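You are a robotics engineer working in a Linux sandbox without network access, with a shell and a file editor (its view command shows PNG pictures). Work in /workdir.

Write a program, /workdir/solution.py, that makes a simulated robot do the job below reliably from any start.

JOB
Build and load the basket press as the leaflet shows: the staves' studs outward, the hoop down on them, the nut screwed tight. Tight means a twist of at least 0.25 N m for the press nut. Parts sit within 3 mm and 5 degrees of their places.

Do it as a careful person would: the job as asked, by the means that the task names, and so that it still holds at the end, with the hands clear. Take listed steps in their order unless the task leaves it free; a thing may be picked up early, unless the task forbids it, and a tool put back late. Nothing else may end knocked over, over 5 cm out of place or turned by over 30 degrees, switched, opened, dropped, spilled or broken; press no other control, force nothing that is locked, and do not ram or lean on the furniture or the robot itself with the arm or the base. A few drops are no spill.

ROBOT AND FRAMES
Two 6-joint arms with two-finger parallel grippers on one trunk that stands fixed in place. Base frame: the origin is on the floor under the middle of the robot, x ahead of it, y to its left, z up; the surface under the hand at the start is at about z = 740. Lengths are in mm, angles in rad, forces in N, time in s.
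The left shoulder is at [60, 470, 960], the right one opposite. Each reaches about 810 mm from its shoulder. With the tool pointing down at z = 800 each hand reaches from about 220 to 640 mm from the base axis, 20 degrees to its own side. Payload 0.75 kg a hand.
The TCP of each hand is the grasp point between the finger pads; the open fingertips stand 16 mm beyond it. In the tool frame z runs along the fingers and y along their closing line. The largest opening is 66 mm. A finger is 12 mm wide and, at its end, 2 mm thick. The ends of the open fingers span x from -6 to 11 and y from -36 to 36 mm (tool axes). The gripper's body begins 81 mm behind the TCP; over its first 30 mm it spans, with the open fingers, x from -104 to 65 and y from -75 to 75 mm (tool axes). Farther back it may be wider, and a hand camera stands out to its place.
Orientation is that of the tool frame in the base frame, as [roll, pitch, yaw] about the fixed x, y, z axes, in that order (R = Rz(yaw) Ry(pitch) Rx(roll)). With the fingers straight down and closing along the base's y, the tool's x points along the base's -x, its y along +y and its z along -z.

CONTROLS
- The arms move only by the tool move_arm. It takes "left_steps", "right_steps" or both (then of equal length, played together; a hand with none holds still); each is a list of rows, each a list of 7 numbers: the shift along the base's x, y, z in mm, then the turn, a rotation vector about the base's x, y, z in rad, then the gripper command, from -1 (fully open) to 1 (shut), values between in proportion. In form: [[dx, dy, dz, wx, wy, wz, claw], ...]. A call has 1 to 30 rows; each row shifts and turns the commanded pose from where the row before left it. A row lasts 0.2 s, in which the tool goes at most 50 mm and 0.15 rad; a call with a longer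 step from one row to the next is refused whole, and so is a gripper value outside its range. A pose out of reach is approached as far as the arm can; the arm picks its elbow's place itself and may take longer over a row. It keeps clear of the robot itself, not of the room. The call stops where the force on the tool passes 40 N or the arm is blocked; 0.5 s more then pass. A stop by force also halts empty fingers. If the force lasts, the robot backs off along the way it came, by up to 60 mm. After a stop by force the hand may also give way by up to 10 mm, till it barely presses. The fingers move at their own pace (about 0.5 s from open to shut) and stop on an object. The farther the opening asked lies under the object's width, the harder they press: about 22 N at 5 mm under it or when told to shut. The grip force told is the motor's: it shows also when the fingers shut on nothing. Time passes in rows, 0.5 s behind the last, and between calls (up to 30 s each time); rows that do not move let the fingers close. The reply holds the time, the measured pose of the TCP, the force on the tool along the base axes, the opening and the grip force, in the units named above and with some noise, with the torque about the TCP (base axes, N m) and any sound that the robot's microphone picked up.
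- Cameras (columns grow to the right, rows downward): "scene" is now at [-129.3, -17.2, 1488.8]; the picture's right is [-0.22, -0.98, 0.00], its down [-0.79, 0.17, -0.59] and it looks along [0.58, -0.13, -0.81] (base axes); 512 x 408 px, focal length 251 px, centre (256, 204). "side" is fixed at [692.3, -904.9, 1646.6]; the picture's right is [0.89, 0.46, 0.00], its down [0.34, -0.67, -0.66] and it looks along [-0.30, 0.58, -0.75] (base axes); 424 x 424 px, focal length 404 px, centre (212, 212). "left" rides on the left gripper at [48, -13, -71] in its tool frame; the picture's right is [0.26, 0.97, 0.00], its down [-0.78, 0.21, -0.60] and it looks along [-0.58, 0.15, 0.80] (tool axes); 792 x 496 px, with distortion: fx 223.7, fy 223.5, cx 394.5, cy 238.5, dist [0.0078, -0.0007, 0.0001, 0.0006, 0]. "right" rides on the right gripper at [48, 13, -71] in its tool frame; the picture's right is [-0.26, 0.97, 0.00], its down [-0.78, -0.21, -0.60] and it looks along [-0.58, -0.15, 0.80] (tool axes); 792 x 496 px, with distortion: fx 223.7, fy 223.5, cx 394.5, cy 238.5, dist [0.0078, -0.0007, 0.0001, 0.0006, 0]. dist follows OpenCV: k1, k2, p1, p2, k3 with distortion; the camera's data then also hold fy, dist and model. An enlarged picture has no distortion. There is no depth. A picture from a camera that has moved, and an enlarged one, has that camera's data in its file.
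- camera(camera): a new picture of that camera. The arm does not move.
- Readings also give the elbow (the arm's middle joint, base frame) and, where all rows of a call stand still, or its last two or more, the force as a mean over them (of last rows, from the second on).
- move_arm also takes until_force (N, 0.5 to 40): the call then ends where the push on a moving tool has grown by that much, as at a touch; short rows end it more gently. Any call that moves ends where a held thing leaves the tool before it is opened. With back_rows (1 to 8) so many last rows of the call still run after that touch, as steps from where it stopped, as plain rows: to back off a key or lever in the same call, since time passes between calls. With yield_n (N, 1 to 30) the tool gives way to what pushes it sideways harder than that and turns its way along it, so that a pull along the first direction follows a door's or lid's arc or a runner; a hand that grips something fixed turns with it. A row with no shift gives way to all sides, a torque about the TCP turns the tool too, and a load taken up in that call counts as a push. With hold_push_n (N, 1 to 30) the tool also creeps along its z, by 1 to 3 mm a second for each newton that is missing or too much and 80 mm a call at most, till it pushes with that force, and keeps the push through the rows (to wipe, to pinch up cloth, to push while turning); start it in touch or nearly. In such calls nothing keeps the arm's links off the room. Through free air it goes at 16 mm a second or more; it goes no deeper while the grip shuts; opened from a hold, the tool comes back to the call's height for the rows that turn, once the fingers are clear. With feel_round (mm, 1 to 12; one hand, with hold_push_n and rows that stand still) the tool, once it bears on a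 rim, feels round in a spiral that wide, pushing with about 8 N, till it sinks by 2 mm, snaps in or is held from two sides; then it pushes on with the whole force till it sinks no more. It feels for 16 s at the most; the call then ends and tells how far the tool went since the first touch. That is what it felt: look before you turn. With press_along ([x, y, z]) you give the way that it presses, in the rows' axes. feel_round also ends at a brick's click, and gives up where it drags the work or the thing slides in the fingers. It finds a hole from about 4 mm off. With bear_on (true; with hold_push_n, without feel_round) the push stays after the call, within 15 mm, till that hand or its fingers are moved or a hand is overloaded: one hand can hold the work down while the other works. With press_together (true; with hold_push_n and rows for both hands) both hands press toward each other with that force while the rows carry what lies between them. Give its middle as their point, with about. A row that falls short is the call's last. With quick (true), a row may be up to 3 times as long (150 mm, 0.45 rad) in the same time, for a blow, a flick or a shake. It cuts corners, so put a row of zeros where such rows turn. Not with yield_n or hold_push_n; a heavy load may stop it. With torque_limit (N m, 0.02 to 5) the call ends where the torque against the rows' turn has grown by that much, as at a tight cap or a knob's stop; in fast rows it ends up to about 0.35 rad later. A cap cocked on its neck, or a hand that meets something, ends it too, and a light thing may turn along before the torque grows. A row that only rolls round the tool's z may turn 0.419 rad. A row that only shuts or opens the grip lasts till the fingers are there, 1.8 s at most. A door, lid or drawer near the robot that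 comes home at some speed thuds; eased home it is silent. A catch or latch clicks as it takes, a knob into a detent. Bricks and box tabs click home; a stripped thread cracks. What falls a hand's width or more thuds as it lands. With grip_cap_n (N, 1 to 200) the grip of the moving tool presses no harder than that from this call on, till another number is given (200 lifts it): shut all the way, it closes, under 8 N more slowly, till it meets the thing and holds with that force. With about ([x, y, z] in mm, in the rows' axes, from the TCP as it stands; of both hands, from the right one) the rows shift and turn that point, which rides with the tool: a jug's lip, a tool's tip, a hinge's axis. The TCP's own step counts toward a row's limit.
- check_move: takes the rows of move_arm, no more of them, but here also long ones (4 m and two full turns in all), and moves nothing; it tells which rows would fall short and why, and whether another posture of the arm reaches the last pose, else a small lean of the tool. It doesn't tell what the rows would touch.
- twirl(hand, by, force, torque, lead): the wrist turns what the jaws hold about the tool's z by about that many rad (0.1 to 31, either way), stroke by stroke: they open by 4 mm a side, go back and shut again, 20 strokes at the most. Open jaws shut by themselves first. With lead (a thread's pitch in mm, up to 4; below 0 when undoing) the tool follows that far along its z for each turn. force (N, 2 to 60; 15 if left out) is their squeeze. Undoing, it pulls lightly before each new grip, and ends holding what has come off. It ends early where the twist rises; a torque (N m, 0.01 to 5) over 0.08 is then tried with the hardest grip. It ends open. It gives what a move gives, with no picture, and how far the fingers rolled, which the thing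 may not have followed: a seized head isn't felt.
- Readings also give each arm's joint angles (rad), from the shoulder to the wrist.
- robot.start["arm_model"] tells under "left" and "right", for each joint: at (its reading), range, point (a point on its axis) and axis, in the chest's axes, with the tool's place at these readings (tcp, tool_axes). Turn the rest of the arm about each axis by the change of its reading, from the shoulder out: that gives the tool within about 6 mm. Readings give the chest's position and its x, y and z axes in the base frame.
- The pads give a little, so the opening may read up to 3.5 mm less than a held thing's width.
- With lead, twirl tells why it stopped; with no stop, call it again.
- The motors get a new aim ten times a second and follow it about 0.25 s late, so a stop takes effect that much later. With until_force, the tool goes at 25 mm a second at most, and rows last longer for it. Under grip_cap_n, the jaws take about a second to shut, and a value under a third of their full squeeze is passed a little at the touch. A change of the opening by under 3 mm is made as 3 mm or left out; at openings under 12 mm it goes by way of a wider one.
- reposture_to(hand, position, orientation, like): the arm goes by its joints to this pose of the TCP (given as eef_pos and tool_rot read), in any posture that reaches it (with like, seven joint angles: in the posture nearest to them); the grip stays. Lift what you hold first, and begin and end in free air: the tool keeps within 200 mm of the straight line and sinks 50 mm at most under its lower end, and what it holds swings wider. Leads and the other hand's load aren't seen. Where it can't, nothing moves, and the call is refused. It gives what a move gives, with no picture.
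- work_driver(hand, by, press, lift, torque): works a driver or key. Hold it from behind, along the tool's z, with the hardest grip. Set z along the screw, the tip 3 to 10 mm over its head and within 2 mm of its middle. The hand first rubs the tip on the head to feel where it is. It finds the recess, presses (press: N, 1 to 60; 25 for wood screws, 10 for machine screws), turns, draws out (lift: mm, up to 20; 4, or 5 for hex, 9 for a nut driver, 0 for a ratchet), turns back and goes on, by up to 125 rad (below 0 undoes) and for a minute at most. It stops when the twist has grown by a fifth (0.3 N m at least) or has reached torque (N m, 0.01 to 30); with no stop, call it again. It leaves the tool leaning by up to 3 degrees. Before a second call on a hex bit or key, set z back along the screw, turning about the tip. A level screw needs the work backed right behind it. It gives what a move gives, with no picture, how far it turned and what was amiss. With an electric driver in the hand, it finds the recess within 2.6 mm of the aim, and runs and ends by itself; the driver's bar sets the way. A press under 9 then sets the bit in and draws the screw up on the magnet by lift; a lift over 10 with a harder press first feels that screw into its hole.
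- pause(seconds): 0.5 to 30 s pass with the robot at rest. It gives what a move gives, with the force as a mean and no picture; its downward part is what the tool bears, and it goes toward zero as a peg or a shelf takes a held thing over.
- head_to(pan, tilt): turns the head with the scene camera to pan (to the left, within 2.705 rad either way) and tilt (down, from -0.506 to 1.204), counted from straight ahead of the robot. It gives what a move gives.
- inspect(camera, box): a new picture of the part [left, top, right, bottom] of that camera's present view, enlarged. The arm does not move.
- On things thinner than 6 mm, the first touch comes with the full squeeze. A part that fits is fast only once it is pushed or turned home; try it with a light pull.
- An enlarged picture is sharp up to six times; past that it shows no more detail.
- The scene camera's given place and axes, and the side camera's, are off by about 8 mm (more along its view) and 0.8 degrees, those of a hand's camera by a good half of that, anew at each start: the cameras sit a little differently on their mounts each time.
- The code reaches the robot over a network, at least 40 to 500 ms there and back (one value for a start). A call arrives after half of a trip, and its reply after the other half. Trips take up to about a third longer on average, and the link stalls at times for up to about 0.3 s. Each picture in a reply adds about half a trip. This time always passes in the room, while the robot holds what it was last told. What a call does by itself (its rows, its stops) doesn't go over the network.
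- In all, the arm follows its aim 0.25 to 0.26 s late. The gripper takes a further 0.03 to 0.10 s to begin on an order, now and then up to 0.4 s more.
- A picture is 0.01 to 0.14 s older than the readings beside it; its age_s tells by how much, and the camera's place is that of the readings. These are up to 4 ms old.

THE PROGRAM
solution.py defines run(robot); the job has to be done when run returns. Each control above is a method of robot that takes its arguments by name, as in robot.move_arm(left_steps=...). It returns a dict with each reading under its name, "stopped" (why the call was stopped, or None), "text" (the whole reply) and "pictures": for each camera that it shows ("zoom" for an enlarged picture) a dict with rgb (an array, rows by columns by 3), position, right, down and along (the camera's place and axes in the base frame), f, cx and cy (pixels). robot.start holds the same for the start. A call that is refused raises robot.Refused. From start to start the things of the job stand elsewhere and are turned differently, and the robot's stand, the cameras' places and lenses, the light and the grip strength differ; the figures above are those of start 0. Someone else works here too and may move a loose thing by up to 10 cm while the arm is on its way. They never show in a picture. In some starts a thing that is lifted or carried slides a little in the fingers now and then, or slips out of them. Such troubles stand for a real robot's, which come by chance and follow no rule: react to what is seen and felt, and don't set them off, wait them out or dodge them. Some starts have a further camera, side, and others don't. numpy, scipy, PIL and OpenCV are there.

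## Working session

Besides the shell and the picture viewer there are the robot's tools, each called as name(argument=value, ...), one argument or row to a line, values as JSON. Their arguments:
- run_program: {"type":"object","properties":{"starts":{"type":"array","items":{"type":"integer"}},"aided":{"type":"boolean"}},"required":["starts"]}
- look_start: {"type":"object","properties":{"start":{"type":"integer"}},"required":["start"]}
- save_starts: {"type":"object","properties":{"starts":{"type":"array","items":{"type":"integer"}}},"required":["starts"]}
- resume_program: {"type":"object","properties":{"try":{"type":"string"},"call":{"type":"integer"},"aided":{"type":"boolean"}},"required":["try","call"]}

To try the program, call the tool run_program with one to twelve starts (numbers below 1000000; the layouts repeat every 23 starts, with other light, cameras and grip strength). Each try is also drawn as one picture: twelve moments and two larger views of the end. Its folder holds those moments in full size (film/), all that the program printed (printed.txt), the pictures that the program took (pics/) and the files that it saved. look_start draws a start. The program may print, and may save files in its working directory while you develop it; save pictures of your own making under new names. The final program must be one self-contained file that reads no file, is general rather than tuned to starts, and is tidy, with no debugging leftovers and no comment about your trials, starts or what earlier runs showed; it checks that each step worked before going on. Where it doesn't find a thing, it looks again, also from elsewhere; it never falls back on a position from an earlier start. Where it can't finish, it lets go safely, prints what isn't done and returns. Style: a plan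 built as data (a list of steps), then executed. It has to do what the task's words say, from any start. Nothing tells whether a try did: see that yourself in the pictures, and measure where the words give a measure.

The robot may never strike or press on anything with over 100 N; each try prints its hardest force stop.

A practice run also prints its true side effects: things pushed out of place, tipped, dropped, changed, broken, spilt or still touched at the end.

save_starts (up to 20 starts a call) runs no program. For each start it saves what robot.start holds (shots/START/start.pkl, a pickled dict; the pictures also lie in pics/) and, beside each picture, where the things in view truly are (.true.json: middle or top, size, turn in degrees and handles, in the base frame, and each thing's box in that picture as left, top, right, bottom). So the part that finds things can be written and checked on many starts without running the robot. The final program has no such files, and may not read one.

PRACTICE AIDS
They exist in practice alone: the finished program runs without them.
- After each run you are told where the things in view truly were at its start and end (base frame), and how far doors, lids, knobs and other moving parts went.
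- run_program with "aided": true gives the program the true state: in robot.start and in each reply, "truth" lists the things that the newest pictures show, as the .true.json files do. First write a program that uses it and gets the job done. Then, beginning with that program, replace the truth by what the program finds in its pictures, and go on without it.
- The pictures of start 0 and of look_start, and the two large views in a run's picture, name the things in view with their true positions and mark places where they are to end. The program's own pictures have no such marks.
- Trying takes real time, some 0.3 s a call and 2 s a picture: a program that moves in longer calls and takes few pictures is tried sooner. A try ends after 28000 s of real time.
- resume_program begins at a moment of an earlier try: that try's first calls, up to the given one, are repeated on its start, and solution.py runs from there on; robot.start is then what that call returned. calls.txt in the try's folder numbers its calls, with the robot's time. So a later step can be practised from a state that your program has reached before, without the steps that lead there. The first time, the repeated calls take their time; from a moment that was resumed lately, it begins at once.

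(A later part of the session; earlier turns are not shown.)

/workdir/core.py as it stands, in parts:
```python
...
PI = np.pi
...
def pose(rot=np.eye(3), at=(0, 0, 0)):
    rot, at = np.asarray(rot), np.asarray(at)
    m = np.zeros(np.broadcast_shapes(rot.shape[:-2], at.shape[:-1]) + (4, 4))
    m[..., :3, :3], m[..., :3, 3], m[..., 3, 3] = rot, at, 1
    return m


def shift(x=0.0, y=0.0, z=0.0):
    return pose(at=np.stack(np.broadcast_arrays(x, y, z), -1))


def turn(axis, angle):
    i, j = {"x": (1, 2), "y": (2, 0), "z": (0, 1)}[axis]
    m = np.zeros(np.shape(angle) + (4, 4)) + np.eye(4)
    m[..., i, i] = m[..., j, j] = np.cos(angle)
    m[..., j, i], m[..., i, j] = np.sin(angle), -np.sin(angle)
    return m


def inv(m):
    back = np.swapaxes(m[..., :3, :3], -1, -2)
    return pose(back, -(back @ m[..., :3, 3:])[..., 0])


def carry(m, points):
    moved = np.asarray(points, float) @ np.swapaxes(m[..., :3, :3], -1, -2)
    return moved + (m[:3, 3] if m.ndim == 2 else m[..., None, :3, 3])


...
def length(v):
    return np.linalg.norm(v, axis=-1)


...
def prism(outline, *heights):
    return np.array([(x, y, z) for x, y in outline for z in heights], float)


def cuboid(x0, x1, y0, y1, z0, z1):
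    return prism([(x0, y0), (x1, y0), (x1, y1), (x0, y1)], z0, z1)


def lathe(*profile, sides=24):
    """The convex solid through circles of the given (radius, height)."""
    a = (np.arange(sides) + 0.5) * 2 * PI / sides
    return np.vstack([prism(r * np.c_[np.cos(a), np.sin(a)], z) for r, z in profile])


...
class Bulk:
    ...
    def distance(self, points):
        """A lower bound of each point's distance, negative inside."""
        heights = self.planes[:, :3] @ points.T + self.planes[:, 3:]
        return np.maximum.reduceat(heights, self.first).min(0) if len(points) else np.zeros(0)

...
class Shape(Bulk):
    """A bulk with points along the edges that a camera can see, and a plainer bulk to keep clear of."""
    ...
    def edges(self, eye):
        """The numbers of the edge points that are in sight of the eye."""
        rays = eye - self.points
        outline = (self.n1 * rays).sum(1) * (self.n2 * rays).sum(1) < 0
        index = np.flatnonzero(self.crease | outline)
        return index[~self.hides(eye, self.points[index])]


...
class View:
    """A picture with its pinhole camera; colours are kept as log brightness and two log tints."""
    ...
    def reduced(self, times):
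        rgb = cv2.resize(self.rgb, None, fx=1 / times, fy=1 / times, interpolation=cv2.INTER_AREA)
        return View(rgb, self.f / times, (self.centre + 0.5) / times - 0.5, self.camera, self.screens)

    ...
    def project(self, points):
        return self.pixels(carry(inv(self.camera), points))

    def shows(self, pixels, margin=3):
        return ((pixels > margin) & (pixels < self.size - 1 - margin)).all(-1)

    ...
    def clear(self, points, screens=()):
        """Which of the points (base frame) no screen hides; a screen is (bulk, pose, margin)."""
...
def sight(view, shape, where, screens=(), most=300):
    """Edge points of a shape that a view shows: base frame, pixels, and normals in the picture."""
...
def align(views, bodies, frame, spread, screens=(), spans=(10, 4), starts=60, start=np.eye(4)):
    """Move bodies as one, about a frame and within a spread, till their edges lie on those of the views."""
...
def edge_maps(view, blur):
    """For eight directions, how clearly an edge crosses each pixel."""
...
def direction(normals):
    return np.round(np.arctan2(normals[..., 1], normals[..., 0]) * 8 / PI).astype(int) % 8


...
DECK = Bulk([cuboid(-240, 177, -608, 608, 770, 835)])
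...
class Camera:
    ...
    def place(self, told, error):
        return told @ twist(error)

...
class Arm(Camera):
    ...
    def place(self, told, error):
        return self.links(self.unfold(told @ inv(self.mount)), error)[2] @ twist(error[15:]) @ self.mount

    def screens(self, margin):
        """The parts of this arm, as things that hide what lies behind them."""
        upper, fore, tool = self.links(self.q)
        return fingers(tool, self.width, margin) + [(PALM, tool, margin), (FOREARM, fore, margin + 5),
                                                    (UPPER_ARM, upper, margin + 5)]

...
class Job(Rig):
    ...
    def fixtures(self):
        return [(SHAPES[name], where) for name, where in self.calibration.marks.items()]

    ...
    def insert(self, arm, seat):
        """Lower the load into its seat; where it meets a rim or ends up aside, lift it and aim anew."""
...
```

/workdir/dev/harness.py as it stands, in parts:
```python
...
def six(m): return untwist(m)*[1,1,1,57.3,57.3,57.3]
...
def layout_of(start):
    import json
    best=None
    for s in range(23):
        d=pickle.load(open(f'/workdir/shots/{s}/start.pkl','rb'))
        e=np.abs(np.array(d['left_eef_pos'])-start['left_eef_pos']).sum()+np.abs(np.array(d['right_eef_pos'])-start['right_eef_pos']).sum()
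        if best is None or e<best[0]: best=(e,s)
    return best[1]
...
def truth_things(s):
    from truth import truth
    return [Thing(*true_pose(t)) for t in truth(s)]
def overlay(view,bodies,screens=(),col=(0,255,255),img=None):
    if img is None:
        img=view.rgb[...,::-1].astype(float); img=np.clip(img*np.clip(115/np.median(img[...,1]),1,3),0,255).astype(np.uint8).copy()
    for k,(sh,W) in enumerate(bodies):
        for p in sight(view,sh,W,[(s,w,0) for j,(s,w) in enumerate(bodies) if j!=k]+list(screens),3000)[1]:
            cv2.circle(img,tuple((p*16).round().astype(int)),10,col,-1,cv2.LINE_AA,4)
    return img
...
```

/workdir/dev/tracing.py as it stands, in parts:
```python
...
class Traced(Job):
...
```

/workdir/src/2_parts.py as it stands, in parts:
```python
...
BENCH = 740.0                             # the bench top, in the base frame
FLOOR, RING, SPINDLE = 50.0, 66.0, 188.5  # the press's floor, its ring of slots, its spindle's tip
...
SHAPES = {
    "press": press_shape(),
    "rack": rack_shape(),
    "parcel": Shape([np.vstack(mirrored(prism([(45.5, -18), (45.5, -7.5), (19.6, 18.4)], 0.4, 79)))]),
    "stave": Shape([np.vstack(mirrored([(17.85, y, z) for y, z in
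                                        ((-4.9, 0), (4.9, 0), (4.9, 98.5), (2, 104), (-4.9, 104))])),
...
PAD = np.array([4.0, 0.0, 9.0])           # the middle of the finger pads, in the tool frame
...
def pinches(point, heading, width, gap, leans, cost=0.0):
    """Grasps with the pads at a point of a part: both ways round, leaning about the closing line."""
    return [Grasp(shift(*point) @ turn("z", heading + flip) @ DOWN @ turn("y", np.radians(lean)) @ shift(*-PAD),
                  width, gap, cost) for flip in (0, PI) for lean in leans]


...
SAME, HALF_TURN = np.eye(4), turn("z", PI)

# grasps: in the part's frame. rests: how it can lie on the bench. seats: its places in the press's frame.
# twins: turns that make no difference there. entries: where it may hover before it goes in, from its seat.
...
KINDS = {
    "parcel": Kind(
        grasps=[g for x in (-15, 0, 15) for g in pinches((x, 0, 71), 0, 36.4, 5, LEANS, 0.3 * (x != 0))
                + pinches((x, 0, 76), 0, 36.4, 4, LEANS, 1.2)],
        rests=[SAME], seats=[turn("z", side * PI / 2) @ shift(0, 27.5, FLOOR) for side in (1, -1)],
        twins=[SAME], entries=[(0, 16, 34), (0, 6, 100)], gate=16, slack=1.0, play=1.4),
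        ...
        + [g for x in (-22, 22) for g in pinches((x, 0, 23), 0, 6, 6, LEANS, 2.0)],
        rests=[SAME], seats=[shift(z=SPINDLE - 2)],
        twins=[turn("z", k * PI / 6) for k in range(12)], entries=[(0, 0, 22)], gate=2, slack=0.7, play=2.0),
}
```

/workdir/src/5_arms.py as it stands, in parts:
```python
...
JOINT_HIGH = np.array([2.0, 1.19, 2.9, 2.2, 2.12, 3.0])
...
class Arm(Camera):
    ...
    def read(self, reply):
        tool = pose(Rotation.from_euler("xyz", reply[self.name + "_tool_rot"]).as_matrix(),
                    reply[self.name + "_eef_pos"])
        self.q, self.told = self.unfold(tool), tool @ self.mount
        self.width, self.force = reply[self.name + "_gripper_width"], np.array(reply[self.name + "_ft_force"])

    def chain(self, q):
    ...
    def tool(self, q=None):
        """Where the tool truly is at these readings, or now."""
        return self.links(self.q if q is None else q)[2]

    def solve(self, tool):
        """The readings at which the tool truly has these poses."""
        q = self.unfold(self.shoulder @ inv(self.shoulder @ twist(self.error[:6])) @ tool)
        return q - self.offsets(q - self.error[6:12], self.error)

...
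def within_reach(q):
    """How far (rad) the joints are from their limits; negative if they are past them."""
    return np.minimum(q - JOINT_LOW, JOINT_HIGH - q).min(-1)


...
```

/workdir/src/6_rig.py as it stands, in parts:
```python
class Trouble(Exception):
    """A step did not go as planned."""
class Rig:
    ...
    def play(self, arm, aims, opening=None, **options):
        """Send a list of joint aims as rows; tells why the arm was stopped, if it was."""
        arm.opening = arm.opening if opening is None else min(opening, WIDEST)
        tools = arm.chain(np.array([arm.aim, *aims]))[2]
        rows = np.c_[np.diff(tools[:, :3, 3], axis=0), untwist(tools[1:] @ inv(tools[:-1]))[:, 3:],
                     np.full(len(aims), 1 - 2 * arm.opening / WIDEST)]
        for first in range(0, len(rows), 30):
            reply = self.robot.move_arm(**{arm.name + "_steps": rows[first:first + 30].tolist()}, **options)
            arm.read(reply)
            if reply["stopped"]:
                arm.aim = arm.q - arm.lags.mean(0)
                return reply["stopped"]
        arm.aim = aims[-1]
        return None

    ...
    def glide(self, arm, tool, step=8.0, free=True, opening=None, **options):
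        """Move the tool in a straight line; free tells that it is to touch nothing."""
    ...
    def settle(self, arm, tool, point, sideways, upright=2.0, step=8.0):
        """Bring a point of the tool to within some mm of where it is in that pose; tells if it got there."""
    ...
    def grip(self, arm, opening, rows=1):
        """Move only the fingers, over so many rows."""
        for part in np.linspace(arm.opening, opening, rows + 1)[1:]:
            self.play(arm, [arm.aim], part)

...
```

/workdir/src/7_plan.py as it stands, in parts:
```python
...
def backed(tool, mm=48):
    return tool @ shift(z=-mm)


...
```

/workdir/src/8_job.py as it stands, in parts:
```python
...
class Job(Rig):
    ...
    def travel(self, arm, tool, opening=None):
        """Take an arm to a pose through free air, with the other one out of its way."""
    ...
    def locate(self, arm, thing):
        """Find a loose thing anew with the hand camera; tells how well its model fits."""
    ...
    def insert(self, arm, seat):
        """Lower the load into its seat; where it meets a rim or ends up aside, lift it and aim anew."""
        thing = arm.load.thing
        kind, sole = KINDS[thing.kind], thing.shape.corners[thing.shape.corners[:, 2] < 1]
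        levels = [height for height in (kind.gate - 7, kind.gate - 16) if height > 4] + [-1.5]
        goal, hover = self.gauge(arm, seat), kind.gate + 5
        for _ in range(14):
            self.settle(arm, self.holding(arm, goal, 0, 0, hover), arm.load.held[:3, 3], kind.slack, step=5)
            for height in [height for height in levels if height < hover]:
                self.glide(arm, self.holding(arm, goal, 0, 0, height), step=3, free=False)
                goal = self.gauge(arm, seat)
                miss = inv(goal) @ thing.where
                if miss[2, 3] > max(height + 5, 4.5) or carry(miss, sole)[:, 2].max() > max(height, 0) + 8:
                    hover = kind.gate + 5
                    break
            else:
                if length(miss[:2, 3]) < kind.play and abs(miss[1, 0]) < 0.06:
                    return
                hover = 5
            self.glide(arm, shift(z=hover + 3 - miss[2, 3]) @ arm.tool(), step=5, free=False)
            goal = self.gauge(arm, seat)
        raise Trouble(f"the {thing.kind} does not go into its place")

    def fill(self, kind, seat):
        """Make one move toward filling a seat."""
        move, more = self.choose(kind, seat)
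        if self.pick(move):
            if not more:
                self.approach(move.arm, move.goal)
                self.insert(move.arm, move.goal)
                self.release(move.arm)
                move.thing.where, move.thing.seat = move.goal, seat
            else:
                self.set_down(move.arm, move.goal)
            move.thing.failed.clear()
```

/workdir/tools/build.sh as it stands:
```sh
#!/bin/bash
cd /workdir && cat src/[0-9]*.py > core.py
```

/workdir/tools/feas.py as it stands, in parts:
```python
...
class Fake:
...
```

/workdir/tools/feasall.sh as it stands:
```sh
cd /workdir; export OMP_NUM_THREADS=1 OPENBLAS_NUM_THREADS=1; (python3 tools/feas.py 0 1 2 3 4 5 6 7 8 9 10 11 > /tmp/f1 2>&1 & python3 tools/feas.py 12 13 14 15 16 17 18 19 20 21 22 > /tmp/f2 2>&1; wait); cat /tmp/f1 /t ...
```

resume_program(
  try="015_start0",
  call=582,
)

```text
start 0: the program ran to its end; ended at 1462 s after 199 calls; force stops 0; side effects: none; picture: runs/016_start0/film.png
truly, at the start (base frame, mm): oak stave middle [308.0, 195.0, 792.0], turned -113.0 degrees; oak stave middle [306.0, 292.0, 792.0], turned 86.0 degrees; oak stave middle [524.0, -269.0, 792.0], turned 156.0 degrees; oak stave middle [520.0, -189.0, 792.0], turned 50.0 degrees; oak stave middle [243.0, 203.0, 792.0], turned -15.0 degrees; oak stave middle [534.0, 56.0, 792.0], turned 10.0 degrees; oak stave middle [232.0, -226.0, 792.0], turned -169.0 degrees; oak stave middle [468.0, -326.0, 792.0], turned 54.0 degrees; iron hoop middle [488.0, -524.0, 748.0], turned -27.0 degrees; pomace parcel middle [456.0, -104.0, 780.0], turned 126.0 degrees; half board middle [280.0, -364.0, 753.0], turned -55.0 degrees; press block middle [271.0, -708.0, 753.0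], turned 79.0 degrees; pomace parcel middle [312.0, 92.0, 780.0], turned -75.0 degrees; half board middle [259.0, -561.0, 753.0], turned -21.0 degrees; press block middle [420.0, -699.0, 753.0], turned -32.0 degrees; press nut middle [236.0, -14.0, 756.0], turned 87.0 degrees
truly, at the end (base frame, mm): oak stave middle [320.0, -200.0, 842.0], turned -90.0 degrees; oak stave middle [380.0, -259.0, 842.0], turned 0.0 degrees; oak stave middle [422.0, -242.0, 842.0], turned 45.0 degrees; oak stave middle [380.0, -141.0, 842.0], turned -179.0 degrees; oak stave middle [338.0, -158.0, 842.0], turned -135.0 degrees; oak stave middle [338.0, -242.0, 842.0], turned -45.0 degrees; oak stave middle [422.0, -158.0, 842.0], turned 135.0 degrees; oak stave middle [440.0, -200.0, 842.0], turned 90.0 degrees; iron hoop middle [380.0, -201.0, 872.0], turned 91.0 degrees; pomace parcel middle [353.0, -199.0, 830.0], turned 89.0 degrees; half board middle [355.0, -199.0, 883.0], turned 90.0 degrees; press block middle [379.0, -178.0, 895.0], turned -90.0 degrees; pomace parcel middle [409.0, -202.0, 830.0], turned -90.0 degrees; half board middle [406.0, -199.0, 883.0], turned -90.0 degrees; press block middle [379.0, -221.0, 895.0], turned -90.0 degrees; press nut middle [380.0, -200.0, 924.0], turned 137.0 degrees
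time_s: 1453.9
left_eef_pos: [260.0, 397.1, 1135.2]
left_tool_rot: [-3.102, 0.064, -3.135]
left_ft_force: [-0.5, -0.6, 0.3]
left_ft_torque: [-0.04, -0.02, 0.0]
left_gripper_width: 40.1
left_finger_for
```

```bash
cd /workdir/runs/016_start0 && grep -E "^nut" log.txt | cut -c1-60; grep -E "^turn" log.txt | head -4; tail -16 log.txt | cut -c1-190; grep -c "settle False" log.txt
```

```text
nut [  0.21   0.01 178.33] 150.54061235874394
nut [ -0.04  -0.05 177.47] 153.72061908530952
nut [ -0.02  -0.18 176.75] 161.2516024856462
nut [ -0.43   0.07 175.59] 161.96369709236708
nut [  0.19   0.11 174.6 ] 162.60380327867978
nut [ -0.05   0.21 173.84] 160.09731075667895
nut [  0.06  -0.01 172.91] 162.34256274603865
nut [ -0.08  -0.12 172.13] 163.13323394932243
nut [  0.02   0.04 171.09] 163.39177604346835
nut [ -0.02   0.02 170.16] 164.26266558536707
nut [  0.08  -0.13 169.35] 165.3130025091075
nut [  0.01  -0.36 168.45] 165.87596130411404
nut [ -0.07  -0.23 168.34] 98.16575002814383
turn 594 [  0.32   0.4  178.75] q6 -0.804 lag -0.0122 F [ 0.8  0.7 -0.4] T [-0.02, 0.1, 0.11] 25.6
turn 595 [  0.27   0.29 178.85] q6 -0.407 lag -0.0057 F [ 0.8 -1.6  0. ] T [-0.12, 0.01, 0.08] 25.6
turn 599 [  0.73   0.27 178.54] q6 1.160 lag 0.0028 F [-2.9 -2.6  2.2] T [-0.03, -0.11, 0.07] 25.6
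turn 612 [  0.1    0.83 178.35] q6 -1.247 lag -0.0121 F [-0.4 -0.6 -3.6] T [-0.06, 0.03, 0.12] 25.6
grip 756 [  0.36   0.3  168.91] q6 -2.227 lag 0.0078 F [ 0.8 -0.4  3.3] T [-0.21, 0.01, 0.02] 23.8
turn 760 [  0.33   0.24 168.73] q6 -0.652 lag 0.0088 F [ 1.5  1.6 -2.5] T [-0.03, 0.23, 0.05] 23.9
turn 764 [  0.22   0.07 167.94] q6 0.908 lag 0.0110 F [-2.  -1.6  1.8] T [0.31, -0.18, 0.07] 23.9
   769 locate 0.51/235 [-0.  -0.2  0.6 -0.   0.1  0.2]
nut [  0.01  -0.36 168.45] 165.87596130411404
grip 771 [ -0.63   0.44 168.07] q6 -2.238 lag 0.0044 F [-0.1  0.9  3.5] T [-0.18, -0.05, -0.04] 23.8
turn 773 [ -0.09   1.2  167.86] q6 -1.473 lag -0.0216 F [1.3 1.5 0.5] T [-0.12, 0.28, 0.24] 23.8
   STOPPED 774 stopped in row 4 (right hand): the torque grew by the amount asked; the commanded pose is now the measured one
turn 774 [ -0.35   3.08 167.88] q6 -1.151 lag 0.0046 F [ 0.9  1.2 -2. ] T [-0.07, 0.12, 0.15] 24.9
more 775 [ -0.35   3.08 167.88] q6 -1.152 lag -0.0166 F [ 0.2 -0.1  0.2] T [-0.04, 0.03, 0.26] 24.9
more 776 [ -0.35   3.08 167.88] q6 -1.151 lag -0.0358 F [ 0.3 -1.5  0.8] T [-0.08, 0.03, 0.4] 24.9
more 777 [ -0.14   2.97 167.89] q6 -1.140 lag -0.0452 F [2.1 0.8 5.9] T [0.0, 0.21, 0.49] 25.1
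more 778 [ -0.19   2.96 167.89] q6 -1.130 lag -0.0546 F [-0.8 -2.6  0.9] T [0.08, -0.06, 0.59] 25.1
open 779 [ -0.65   3.11 167.88] q6 -1.064 lag 0.0111 F [-0.4 -0.8  0. ] T [-0.02, -0.04, 0.02] 42.2
   781 locate 0.43/238 [-0.1  0.2  1.4 -0.1  0.1 -4.2]
nut [ -0.07  -0.23 168.34] 98.16575002814383
1
```

```bash
cd /workdir
python3 - <<'EOF'
s=open('src/2_parts.py').read()
s=s.replace("seats=[shift(z=SPINDLE - 2)]","seats=[shift(z=SPINDLE - 9)]").replace("entries=[(0, 0, 22)], gate=2,","entries=[(0, 0, 28)], gate=9,")
s=s.replace('''# grasps: in the part's frame.''','''HUB_GRASP = pinches((0, 0, 16), 0, 26, 7, [0])[0]
PITCH, NUT_HOME, TIGHT = 2.0, FLOOR + 118, 0.45   # the thread's pitch, the blocks' top, the twist aimed at (N m)

# grasps: in the part's frame.''')
open('src/2_parts.py','w').write(s)
s=open('src/5_arms.py').read()
s=s.replace('''        self.width, self.force = reply[self.name + "_gripper_width"], np.array(reply[self.name + "_ft_force"])''','''        self.width, self.force = reply[self.name + "_gripper_width"], np.array(reply[self.name + "_ft_force"])
        self.torque = reply[self.name + "_ft_torque"][2]''')
open('src/5_arms.py','w').write(s)
s=open('src/6_rig.py').read()
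s=s.replace("arm.aim = arm.q - arm.lags.mean(0)\n                return","arm.aim = arm.q\n                return")
open('src/6_rig.py','w').write(s)
s=open('src/7_plan.py').read()
s+='''def stroke(arm, nut):
    """Tool poses that turn the nut on by up to half a turn, leaning outward no more than the reach needs."""
    hub, angles = pose(at=carry(nut, (0, 0, 16))), np.linspace(0, PI, 29)
    outward = turn("z", np.arctan2(*(hub - arm.shoulder)[1::-1, 3]))
    best = (0, [])
    for lean, flip in product(np.arange(5) * 0.07, (SAME, HALF_TURN)):
        tools = (hub @ outward @ turn("y", -lean) @ inv(hub @ outward) @ nut @ flip
                 @ turn("z", -angles) @ shift(z=-angles * PITCH / (2 * PI)) @ HUB_GRASP.pose)
        q = arm.solve(tools)
        good = np.minimum(within_reach(q), within_reach(arm.solve(backed(tools, 30)))) > 0.01
        count = np.argmin(np.r_[good & (q[:, 5] >= q[0, 5]), False])
        best = max(best, (count - 30 * lean, tools[:count]), key=lambda option: option[0])
    if len(best[1]) < 8:
        raise Trouble("the nut cannot be turned from here")
    return best[1]


'''
open('src/7_plan.py','w').write(s)
s=open('src/8_job.py').read()
s=s.replace("levels = [height for height in (kind.gate - 7, kind.gate - 16) if height > 4] + [-1.5]","levels = [*np.arange(kind.gate - 7, 1, -10), -1.5]")
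s+='''    def tighten(self):
        """Screw the nut down by half turns till it bears on the blocks with the twist asked for."""
        arm, nut = self.right, next(thing for thing in self.things if thing.kind == "nut")
        opening, idle = HUB_GRASP.width + 2 * HUB_GRASP.gap, [0.1]
        for _ in range(40):
            self.travel(arm, backed(stroke(arm, nut.where)[0], 30), opening)
            if self.locate(arm, nut) < 0.3:
                raise Trouble("the nut is not on the spindle")
            local = inv(self.press) @ nut.where
            nut.where = self.press @ shift(*local[:3, 3]) @ turn("z", np.arctan2(local[1, 0], local[0, 0]))
            tools = stroke(arm, nut.where)
            self.settle(arm, tools[0], PAD, 1.5, 1.5, step=4)
            self.grip(arm, 0)
            before, goal = arm.q[5], np.median(idle) + TIGHT
            aims = arm.solve(shift(z=-2.5) @ tools) - arm.lags.mean(0)
            if self.play(arm, [*aims[1:], aims[-1]], torque_limit=0.3):
                for _ in range(25):
                    if arm.torque < goal and arm.aim[5] < JOINT_HIGH[5]:
                        self.play(arm, [arm.aim + (0, 0, 0, 0, 0, 0.015)] * 2)
            else:
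                idle.append(min(arm.torque, 0.3))
            twist_felt, turned = arm.torque, arm.q[5] - before
            self.play(arm, [arm.q - arm.lags.mean(0)])
            self.grip(arm, opening)
            self.glide(arm, backed(arm.tool(), 30), step=5)
            nut.where = nut.where @ turn("z", -turned) @ shift(z=-turned * PITCH / (2 * PI))
            if twist_felt >= goal:
                if local[2, 3] > NUT_HOME + 4:
                    raise Trouble("the nut has seized above the blocks")
                return
        raise Trouble("the nut does not draw tight")


'''
s=s.replace("            move.thing.failed.clear()\n\n\n    def tighten","            move.thing.failed.clear()\n\n    def tighten")
open('src/8_job.py','w').write(s)
EOF
tools/build.sh; python3 - <<'EOF'
import pickle,cv2,numpy as np
d=pickle.load(open('/workdir/runs/010_start21/survey.pkl','rb'))
for l in d['log']:
    if l['tag'] in('pan','over'): print(l['tag'],l['name'],l['rgb'].shape,round(l['f']))
pan=d['log'][0]['rgb']; ov=[l['rgb'] for l in d['log'] if l['tag']=='over']
im=np.hstack([ov[2],ov[3]]); 
pan=cv2.resize(pan,None,fx=im.shape[1]/pan.shape[1],fy=im.shape[1]/pan.shape[1],interpolation=cv2.INTER_AREA)
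cv2.imwrite('/tmp/a.png',np.vstack([pan,im])[...,::-1])
EOF
```

```text
pan scene (816, 2048, 3) 850
over right (498, 792, 3) 452
over right (498, 792, 3) 452
over right (498, 792, 3) 452
over right (498, 792, 3) 452
over left (498, 792, 3) 452
over left (498, 792, 3) 452
over left (498, 792, 3) 452
over left (498, 792, 3) 452
```

View /tmp/a.png

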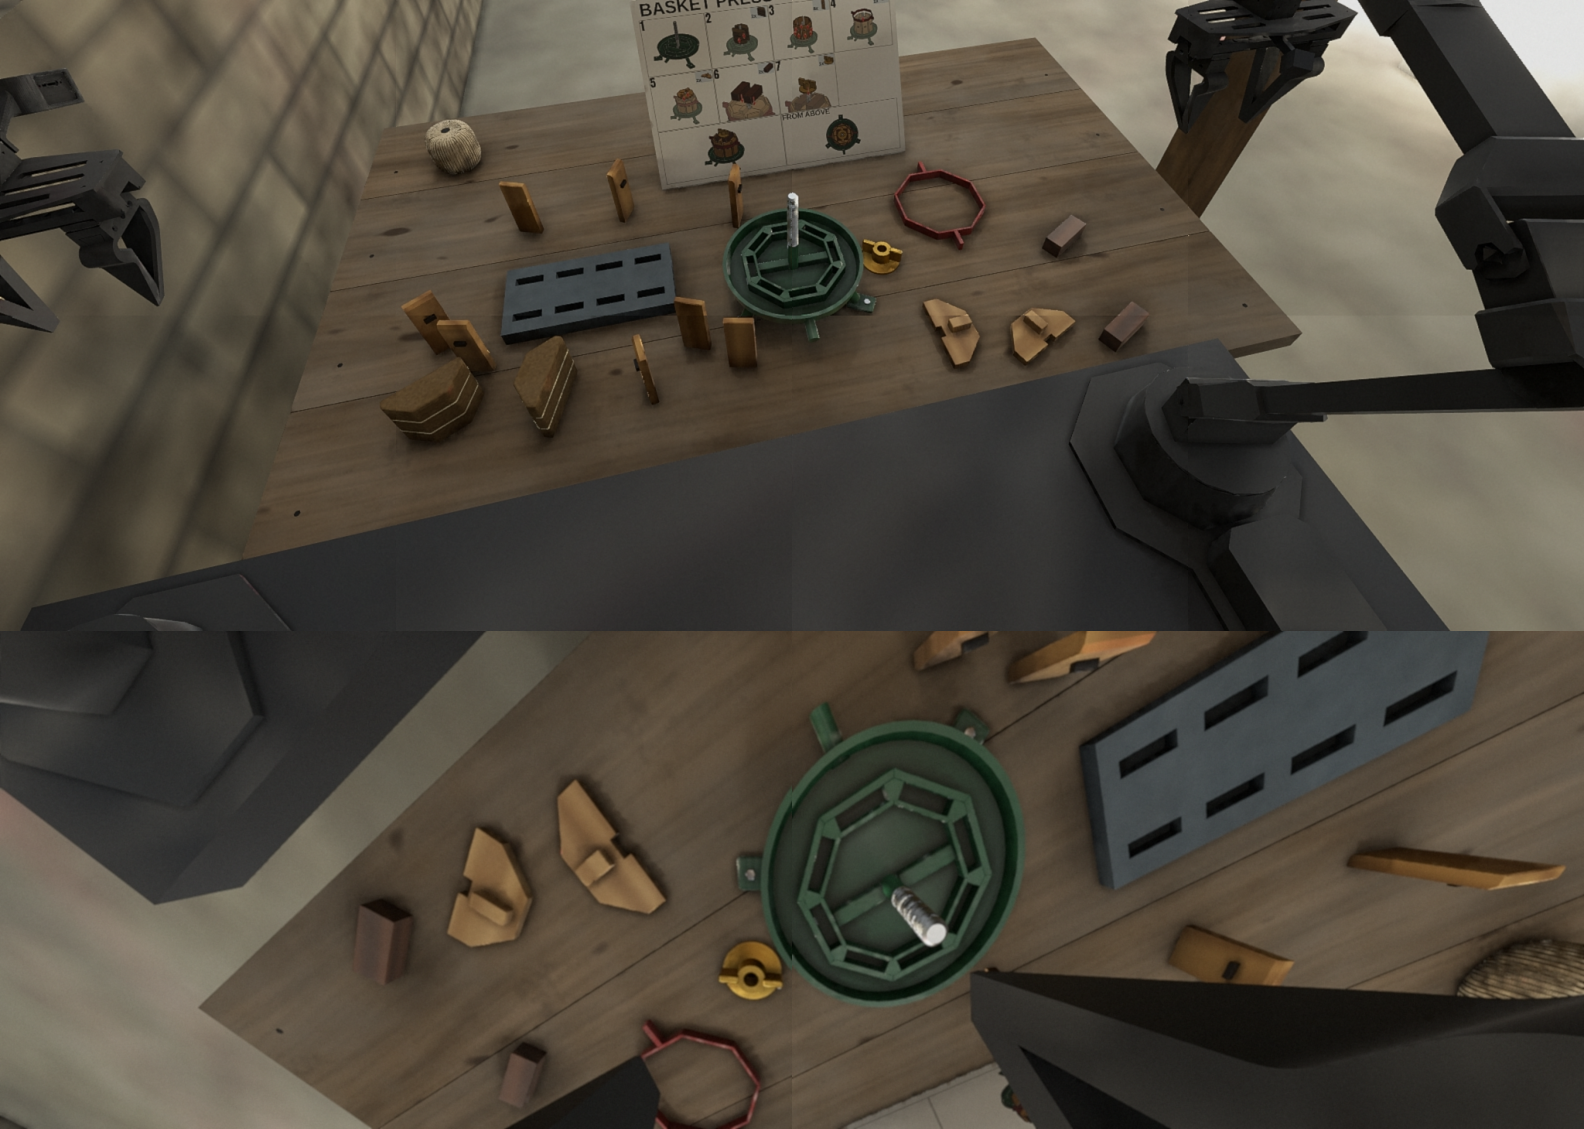

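```bash
cd /workdir && cat > src/4_find.py <<'EOF'
# ---------------------------------------------------------------- finding things on the bench

CELL, AREA = 2.5, (100, 880, -960, 660)            # the grid on which things are sought, and its bounds
Find = namedtuple("Find", "score kind where")


class Evidence:
    """For each place over the bench, how well the views agree that an edge runs there."""

    def __init__(self, views, screens):
        self.views = [view.reduced(2) for view in views]
        self.maps = [edge_maps(view, 1.0) for view in self.views]
        self.screens, self.levels, self.layers = screens, {}, {}
        self.grid = np.dstack(np.mgrid[AREA[0]:AREA[1]:CELL, AREA[2]:AREA[3]:CELL]).astype(np.float32)
        self.coarse = self.grid[3::6, 3::6].reshape(-1, 2)

    def fine(self, values):
        return values.reshape(len(self.grid) // 6, -1).repeat(6, 0).repeat(6, 1)

    def level(self, height):
        """For each view, the grid's pixels at a height and whether they are in sight."""
        if height not in self.levels:
            self.levels[height] = []
            points = np.dstack([self.grid, np.full(self.grid.shape[:2], height, np.float32)])
            for view in self.views:
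                pixels = view.project(points).round().astype(np.int32)
                seen = view.shows(pixels, 1) & self.fine(view.clear(prism(self.coarse, height), self.screens))
                self.levels[height].append((seen * (pixels[..., 1] * view.size[0] + pixels[..., 0]), seen))
        return self.levels[height]

    def layer(self, height, along):
        if (height, along) not in self.layers:
            total, count = np.zeros((2, *self.grid.shape[:2]), np.float32)
            points = prism(self.coarse, height)
            for view, maps, (pixels, seen) in zip(self.views, self.maps, self.level(height)):
                way = view.project(points + along) - view.project(points)
                total += seen * maps.ravel()[pixels + maps[0].size * self.fine(direction(way[:, ::-1] * (1, -1)))]
                count += seen
            self.layers[height, along] = np.pad(total / (count + 0.7), 100)
        return self.layers[height, along]

    def peaks(self, shape, rest, yaws, count):
        """The likeliest poses of a shape that lies on the bench in a given way."""
        eyes = carry(inv(rest), 500 * lathe((0.7, 1), sides=8))
        seen = np.bincount(np.concatenate([shape.edges(eye) for eye in eyes]), minlength=len(shape.points))
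        index = np.searchsorted(np.cumsum(seen), np.linspace(1, seen.sum(), 90))
        rows, columns = self.grid.shape[:2]
        best, best_yaw = np.zeros((2, rows, columns), np.float32)
        for yaw in yaws:
            placed, score = turn("z", yaw) @ rest, np.zeros_like(best)
            for point, along in zip(carry(placed, shape.points[index]), shape.along[index] @ placed[:3, :3].T):
                step = 4 if abs(along[2]) < 0.3 else 20
                height = step * round(point[2] / step)
                i, j = 100 + np.round((point + along * (height - point[2]) * along[2])[:2] / CELL).astype(int)
                score += self.layer(BENCH + height, bearing(along))[i:i + rows, j:j + columns]
            best_yaw[score > best] = yaw
            best = np.maximum(best, score)
        cells = np.argwhere((best >= cv2.dilate(best, np.ones((9, 9)))) & (best > 0))
        return [shift(*self.grid[i, j], BENCH) @ turn("z", best_yaw[i, j]) @ rest
                for i, j in cells[np.argsort(-best[tuple(cells.T)])[:count]]]


def bearing(along):
    """One of a few directions that is near to that of an edge."""
    level = abs(along[2]) < 0.3
    heading = np.round(np.arctan2(along[1], along[0]) * 8 / PI) % 8 * PI / 8
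    return ((np.cos(heading), np.sin(heading), 0) if level
            else tuple(np.round(2.4 * along * np.sign(along[2])) + 0.0))


def seek(evidence, views, kind, rests, yaws, count, screens, lift=1.5):
    """Poses of a kind of thing, fitted to the views from the likeliest places."""
    shape, finds = SHAPES[kind], []
    for rest in rests:
        for where in evidence.peaks(shape, rest, yaws, count):
            frame = pose(at=carry(where, shape.middle))
            fit = align(views, [(shape, where)], frame, (3, 3, lift, 0.005, 0.005, 0.1), screens, (6, 3), 16)
            finds.append(Find(fit.share * fit.count / (fit.count + 25), kind, fit.motion @ where))
    return sorted(finds, key=lambda find: -find.score)


def overlap(a, b):
    """Whether two bodies (shape, pose) reach well into each other."""
    return any(first.bulk.distance(carry(inv(here) @ there, (second.points - second.middle) * 0.85 + second.middle)
                                   ).min() < -1 for (first, here), (second, there) in ((a, b), (b, a)))


EOF
python3 - <<'EOF'
s=open('/workdir/src/2_parts.py').read()
s=s.replace('''    "parcel": Shape(''','''    "leaflet": Shape([carry(turn("y", 0.42), cuboid(0, 3, -212.5, 212.5, 0, 290))], 6,
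                     [prism([(-5, -216), (-5, 216), (200, -216), (200, 216)], 0)
                      .tolist() + cuboid(113, 130, -216, 216, 268, 270).tolist()]),
    "parcel": Shape(''')
open('/workdir/src/2_parts.py','w').write(s)
EOF
tools/build.sh; cat > tools/det.py <<'EOF'
import sys; sys.path.insert(0,'/workdir/tools')
from feas import *
def load(path):
    d=pickle.load(open(path,'rb')); job=Job(Fake(d['start']))
    for c in job.calibration.cameras: c.error=d['errors'][c.name]
    job.calibration.marks=d['marks']; cams={c.name:c for c in job.calibration.cameras}; views=[]
    for l in d['log']:
        if l['tag'] in('pan','over'):
            c=cams[l['name']]; scr=[(DECK,SAME,3)]
            for a in job.arms:
                a.q,a.width=l['q'][a.name]; scr+=a.screens(1.5)[:2] if a is c else a.screens(6)
            views.append(View(l['rgb'],l['f'],l['centre'],c.place(l['told'],c.error),scr))
    return job,views,layout_of(d['start'])
if __name__=='__main__':
  for path in sys.argv[1:]:
    job,views,lay=load(path); T=truth_things(lay); t0=time.time()
    scr=[(s.bulk,w,2) for s,w in job.fixtures()]
    ev=Evidence(views[:1],[])
    for kind,yaws in(('press',np.arange(0,2*PI,.06)),('rack',np.arange(0,PI,.04)),('leaflet',np.arange(-.6,.6,.025))):
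        F=seek(ev,views[:1],kind,[SAME],yaws,4,[]); print(kind,[(round(f.score,2),*f.where[:2,3].round(),round(np.degrees(np.arctan2(f.where[1,0],f.where[0,0])))) for f in F[:3]],round(time.time()-t0,1))
    leaf=F[0]; img=overlay(views[0],[(SHAPES['leaflet'],leaf.where)])
    ev=Evidence(views,scr)
    for kind,n in(('parcel',2),('stave',8),('hoop',1),('board',2),('block',2),('nut',1)):
        F=seek(ev,views,kind,KINDS[kind].rests[:2],np.arange(0,2*PI,PI/18),n+5,scr)
        o=[]
        for f in F[:n+4]:
            t=min(T,key=lambda t:length(t.where[:3,3]-f.where[:3,3])); e=six(inv(t.where)@f.where)
            ok=t.kind==kind and length(e[:3])<10
            o.append('%.2f'%f.score+('[%.0f]'%e[5] if ok else '?(%s)'%t.kind[:2] if length(e[:3])<50 else '?'))
        print('  ',kind,' '.join(o),round(time.time()-t0,1))
        for f in F[:n]: img=overlay(views[0],[(SHAPES[kind],f.where)],img=img)
    cv2.imwrite(f'/tmp/det{lay}.png',img)
EOF
export OMP_NUM_THREADS=1; (python3 tools/det.py runs/010_start{0,5}/survey.pkl > /tmp/f1 2>&1 &  python3 tools/det.py runs/010_start{8,21}/survey.pkl > /tmp/f2 2>&1; wait); cat /tmp/f1 /tmp/f2 | sed 's/np.float64//g'
```

```text
press [((0.78), (383.0), (-198.0), 0), ((0.17), (429.0), (-212.0), -23), ((0.17), (421.0), (-177.0), 21)] 1.9
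rack [((0.79), (433.0), (82.0), 90), ((0.54), (433.0), (27.0), 90), ((0.51), (433.0), (137.0), 90)] 2.4
leaflet [((0.53), (660.0), (-116.0), -10), ((0.37), (650.0), (-181.0), -10), ((0.36), (667.0), (-78.0), -10)] 3.3
   parcel 0.70[0] 0.58[0] 0.53? 0.52? 0.40? 0.31?(st) 5.2
   stave 0.75[-0] 0.73[0] 0.73[-0] 0.73[0] 0.71[1] 0.66[0] 0.65[-0] 0.51? 0.36? 0.35? 0.31? 0.30? 8.4
   hoop 0.70[-180] 0.24? 0.20? 0.18? 0.14?(st) 8.8
   board 0.77[0] 0.67[1] 0.34?(bo) 0.24?(ho) 0.23? 0.17? 9.9
   block 0.74[0] 0.70[-179] 0.42? 0.41? 0.14? 0.10? 10.5
   nut 0.78[2] 0.27? 0.27? 0.25? 0.22? 11.6
press [((0.77), (432.0), (-52.0), 0), ((0.18), (455.0), (-69.0), 120), ((0.11), (491.0), (-221.0), -118)] 1.8
rack [((0.77), (483.0), (229.0), 90), ((0.52), (483.0), (174.0), 90), ((0.5), (483.0), (284.0), 90)] 2.4
leaflet [((0.32), (455.0), (-247.0), 0), ((0.28), (455.0), (-277.0), 0), ((0.25), (281.0), (-176.0), 1)] 3.2
   parcel 0.64[-0] 0.53[-1] 0.39?(st) 0.37?(st) 0.31?(st) 0.26?(st) 4.8
   stave 0.73[-1] 0.72[0] 0.72[-1] 0.70[-0] 0.68[1] 0.68[-1] 0.67[-0] 0.46[26] 0.44? 0.40?(st) 0.40?(st) 0.39?(st) 7.9
   hoop 0.67[-180] 0.19? 0.14?(st) 0.13?(st) 0.12?(nu) 8.4
   board 0.79[0] 0.70[-0] 0.34?(bo) 0.25? 0.25?(bl) 0.22?(st) 9.4
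   block 0.71[-180] 0.54[0] 0.27?(pa) 0.23?(pa) 0.21? 0.19?(st) 10.1
   nut 0.73[179] 0.18?(bo) 0.17? 0.14?(ho) 0.14?(st) 11.2
press [((0.79), (427.0), (-50.0), 0), ((0.16), (845.0), (-101.0), 41), ((0.15), (489.0), (-238.0), -144)] 1.9
rack [((0.81), (479.0), (230.0), 90), ((0.53), (479.0), (179.0), 90), ((0.52), (480.0), (285.0), 90)] 2.4
leaflet [((0.69), (693.0), (-122.0), 11), ((0.42), (463.0), (292.0), 0), ((0.4), (463.0), (151.0), 0)] 3.4
   parcel 0.64[-1] 0.58[0] 0.37?(st) 0.36?(st) 0.31?(st) 0.29?(st) 5.2
   stave 0.83[1] 0.78[0] 0.77[0] 0.76[-1] 0.75[-0] 0.74[-1] 0.69[11] 0.65[-1] 0.64? 0.61? 0.59? 0.55? 8.3
   hoop 0.72[179] 0.24? 0.18? 0.17? 0.16? 8.8
   board 0.65[-0] 0.62[-0] 0.34? 0.33? 0.27? 0.24?(ho) 9.8
   block 0.67[180] 0.66[-1] 0.35?(st) 0.35?(st) 0.34?(st) 0.27?(bl) 10.4
   nut 0.70[179] 0.32? 0.19?(st) 0.17? 0.16? 11.6
press [((0.72), (425.0), (-152.0), 0), ((0.18), (409.0), (-191.0), -105), ((0.15), (465.0), (-134.0), -106)] 1.8
rack [((0.77), (478.0), (128.0), 90), ((0.55), (477.0), (72.0), 90), ((0.54), (478.0), (182.0), 89)] 2.4
leaflet [((0.42), (461.0), (218.0), 0), ((0.38), (460.0), (44.0), 0), ((0.35), (460.0), (123.0), 0)] 3.2
   parcel 0.57[-1] 0.55[0] 0.52?(st) 0.36?(st) 0.30?(st) 0.18?(st) 4.9
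   stave 0.81[-1] 0.72[1] 0.72[-0] 0.69[-1] 0.67[1] 0.66[180] 0.63[-1] 0.50? 0.50[12] 0.38?(st) 0.34?(st) 0.34?(st) 8.0
   hoop 0.72[-0] 0.20? 0.18? 0.17? 0.15? 8.4
   board 0.68[-0] 0.60[-0] 0.27?(bo) 0.22? 0.21?(st) 0.19?(ho) 9.5
   block 0.64[180] 0.59[179] 0.47?(st) 0.04? 0.02? 0.00? 10.1
   nut 0.72[0] 0.24? 0.22? 0.22?(st) 0.21? 11.2
```

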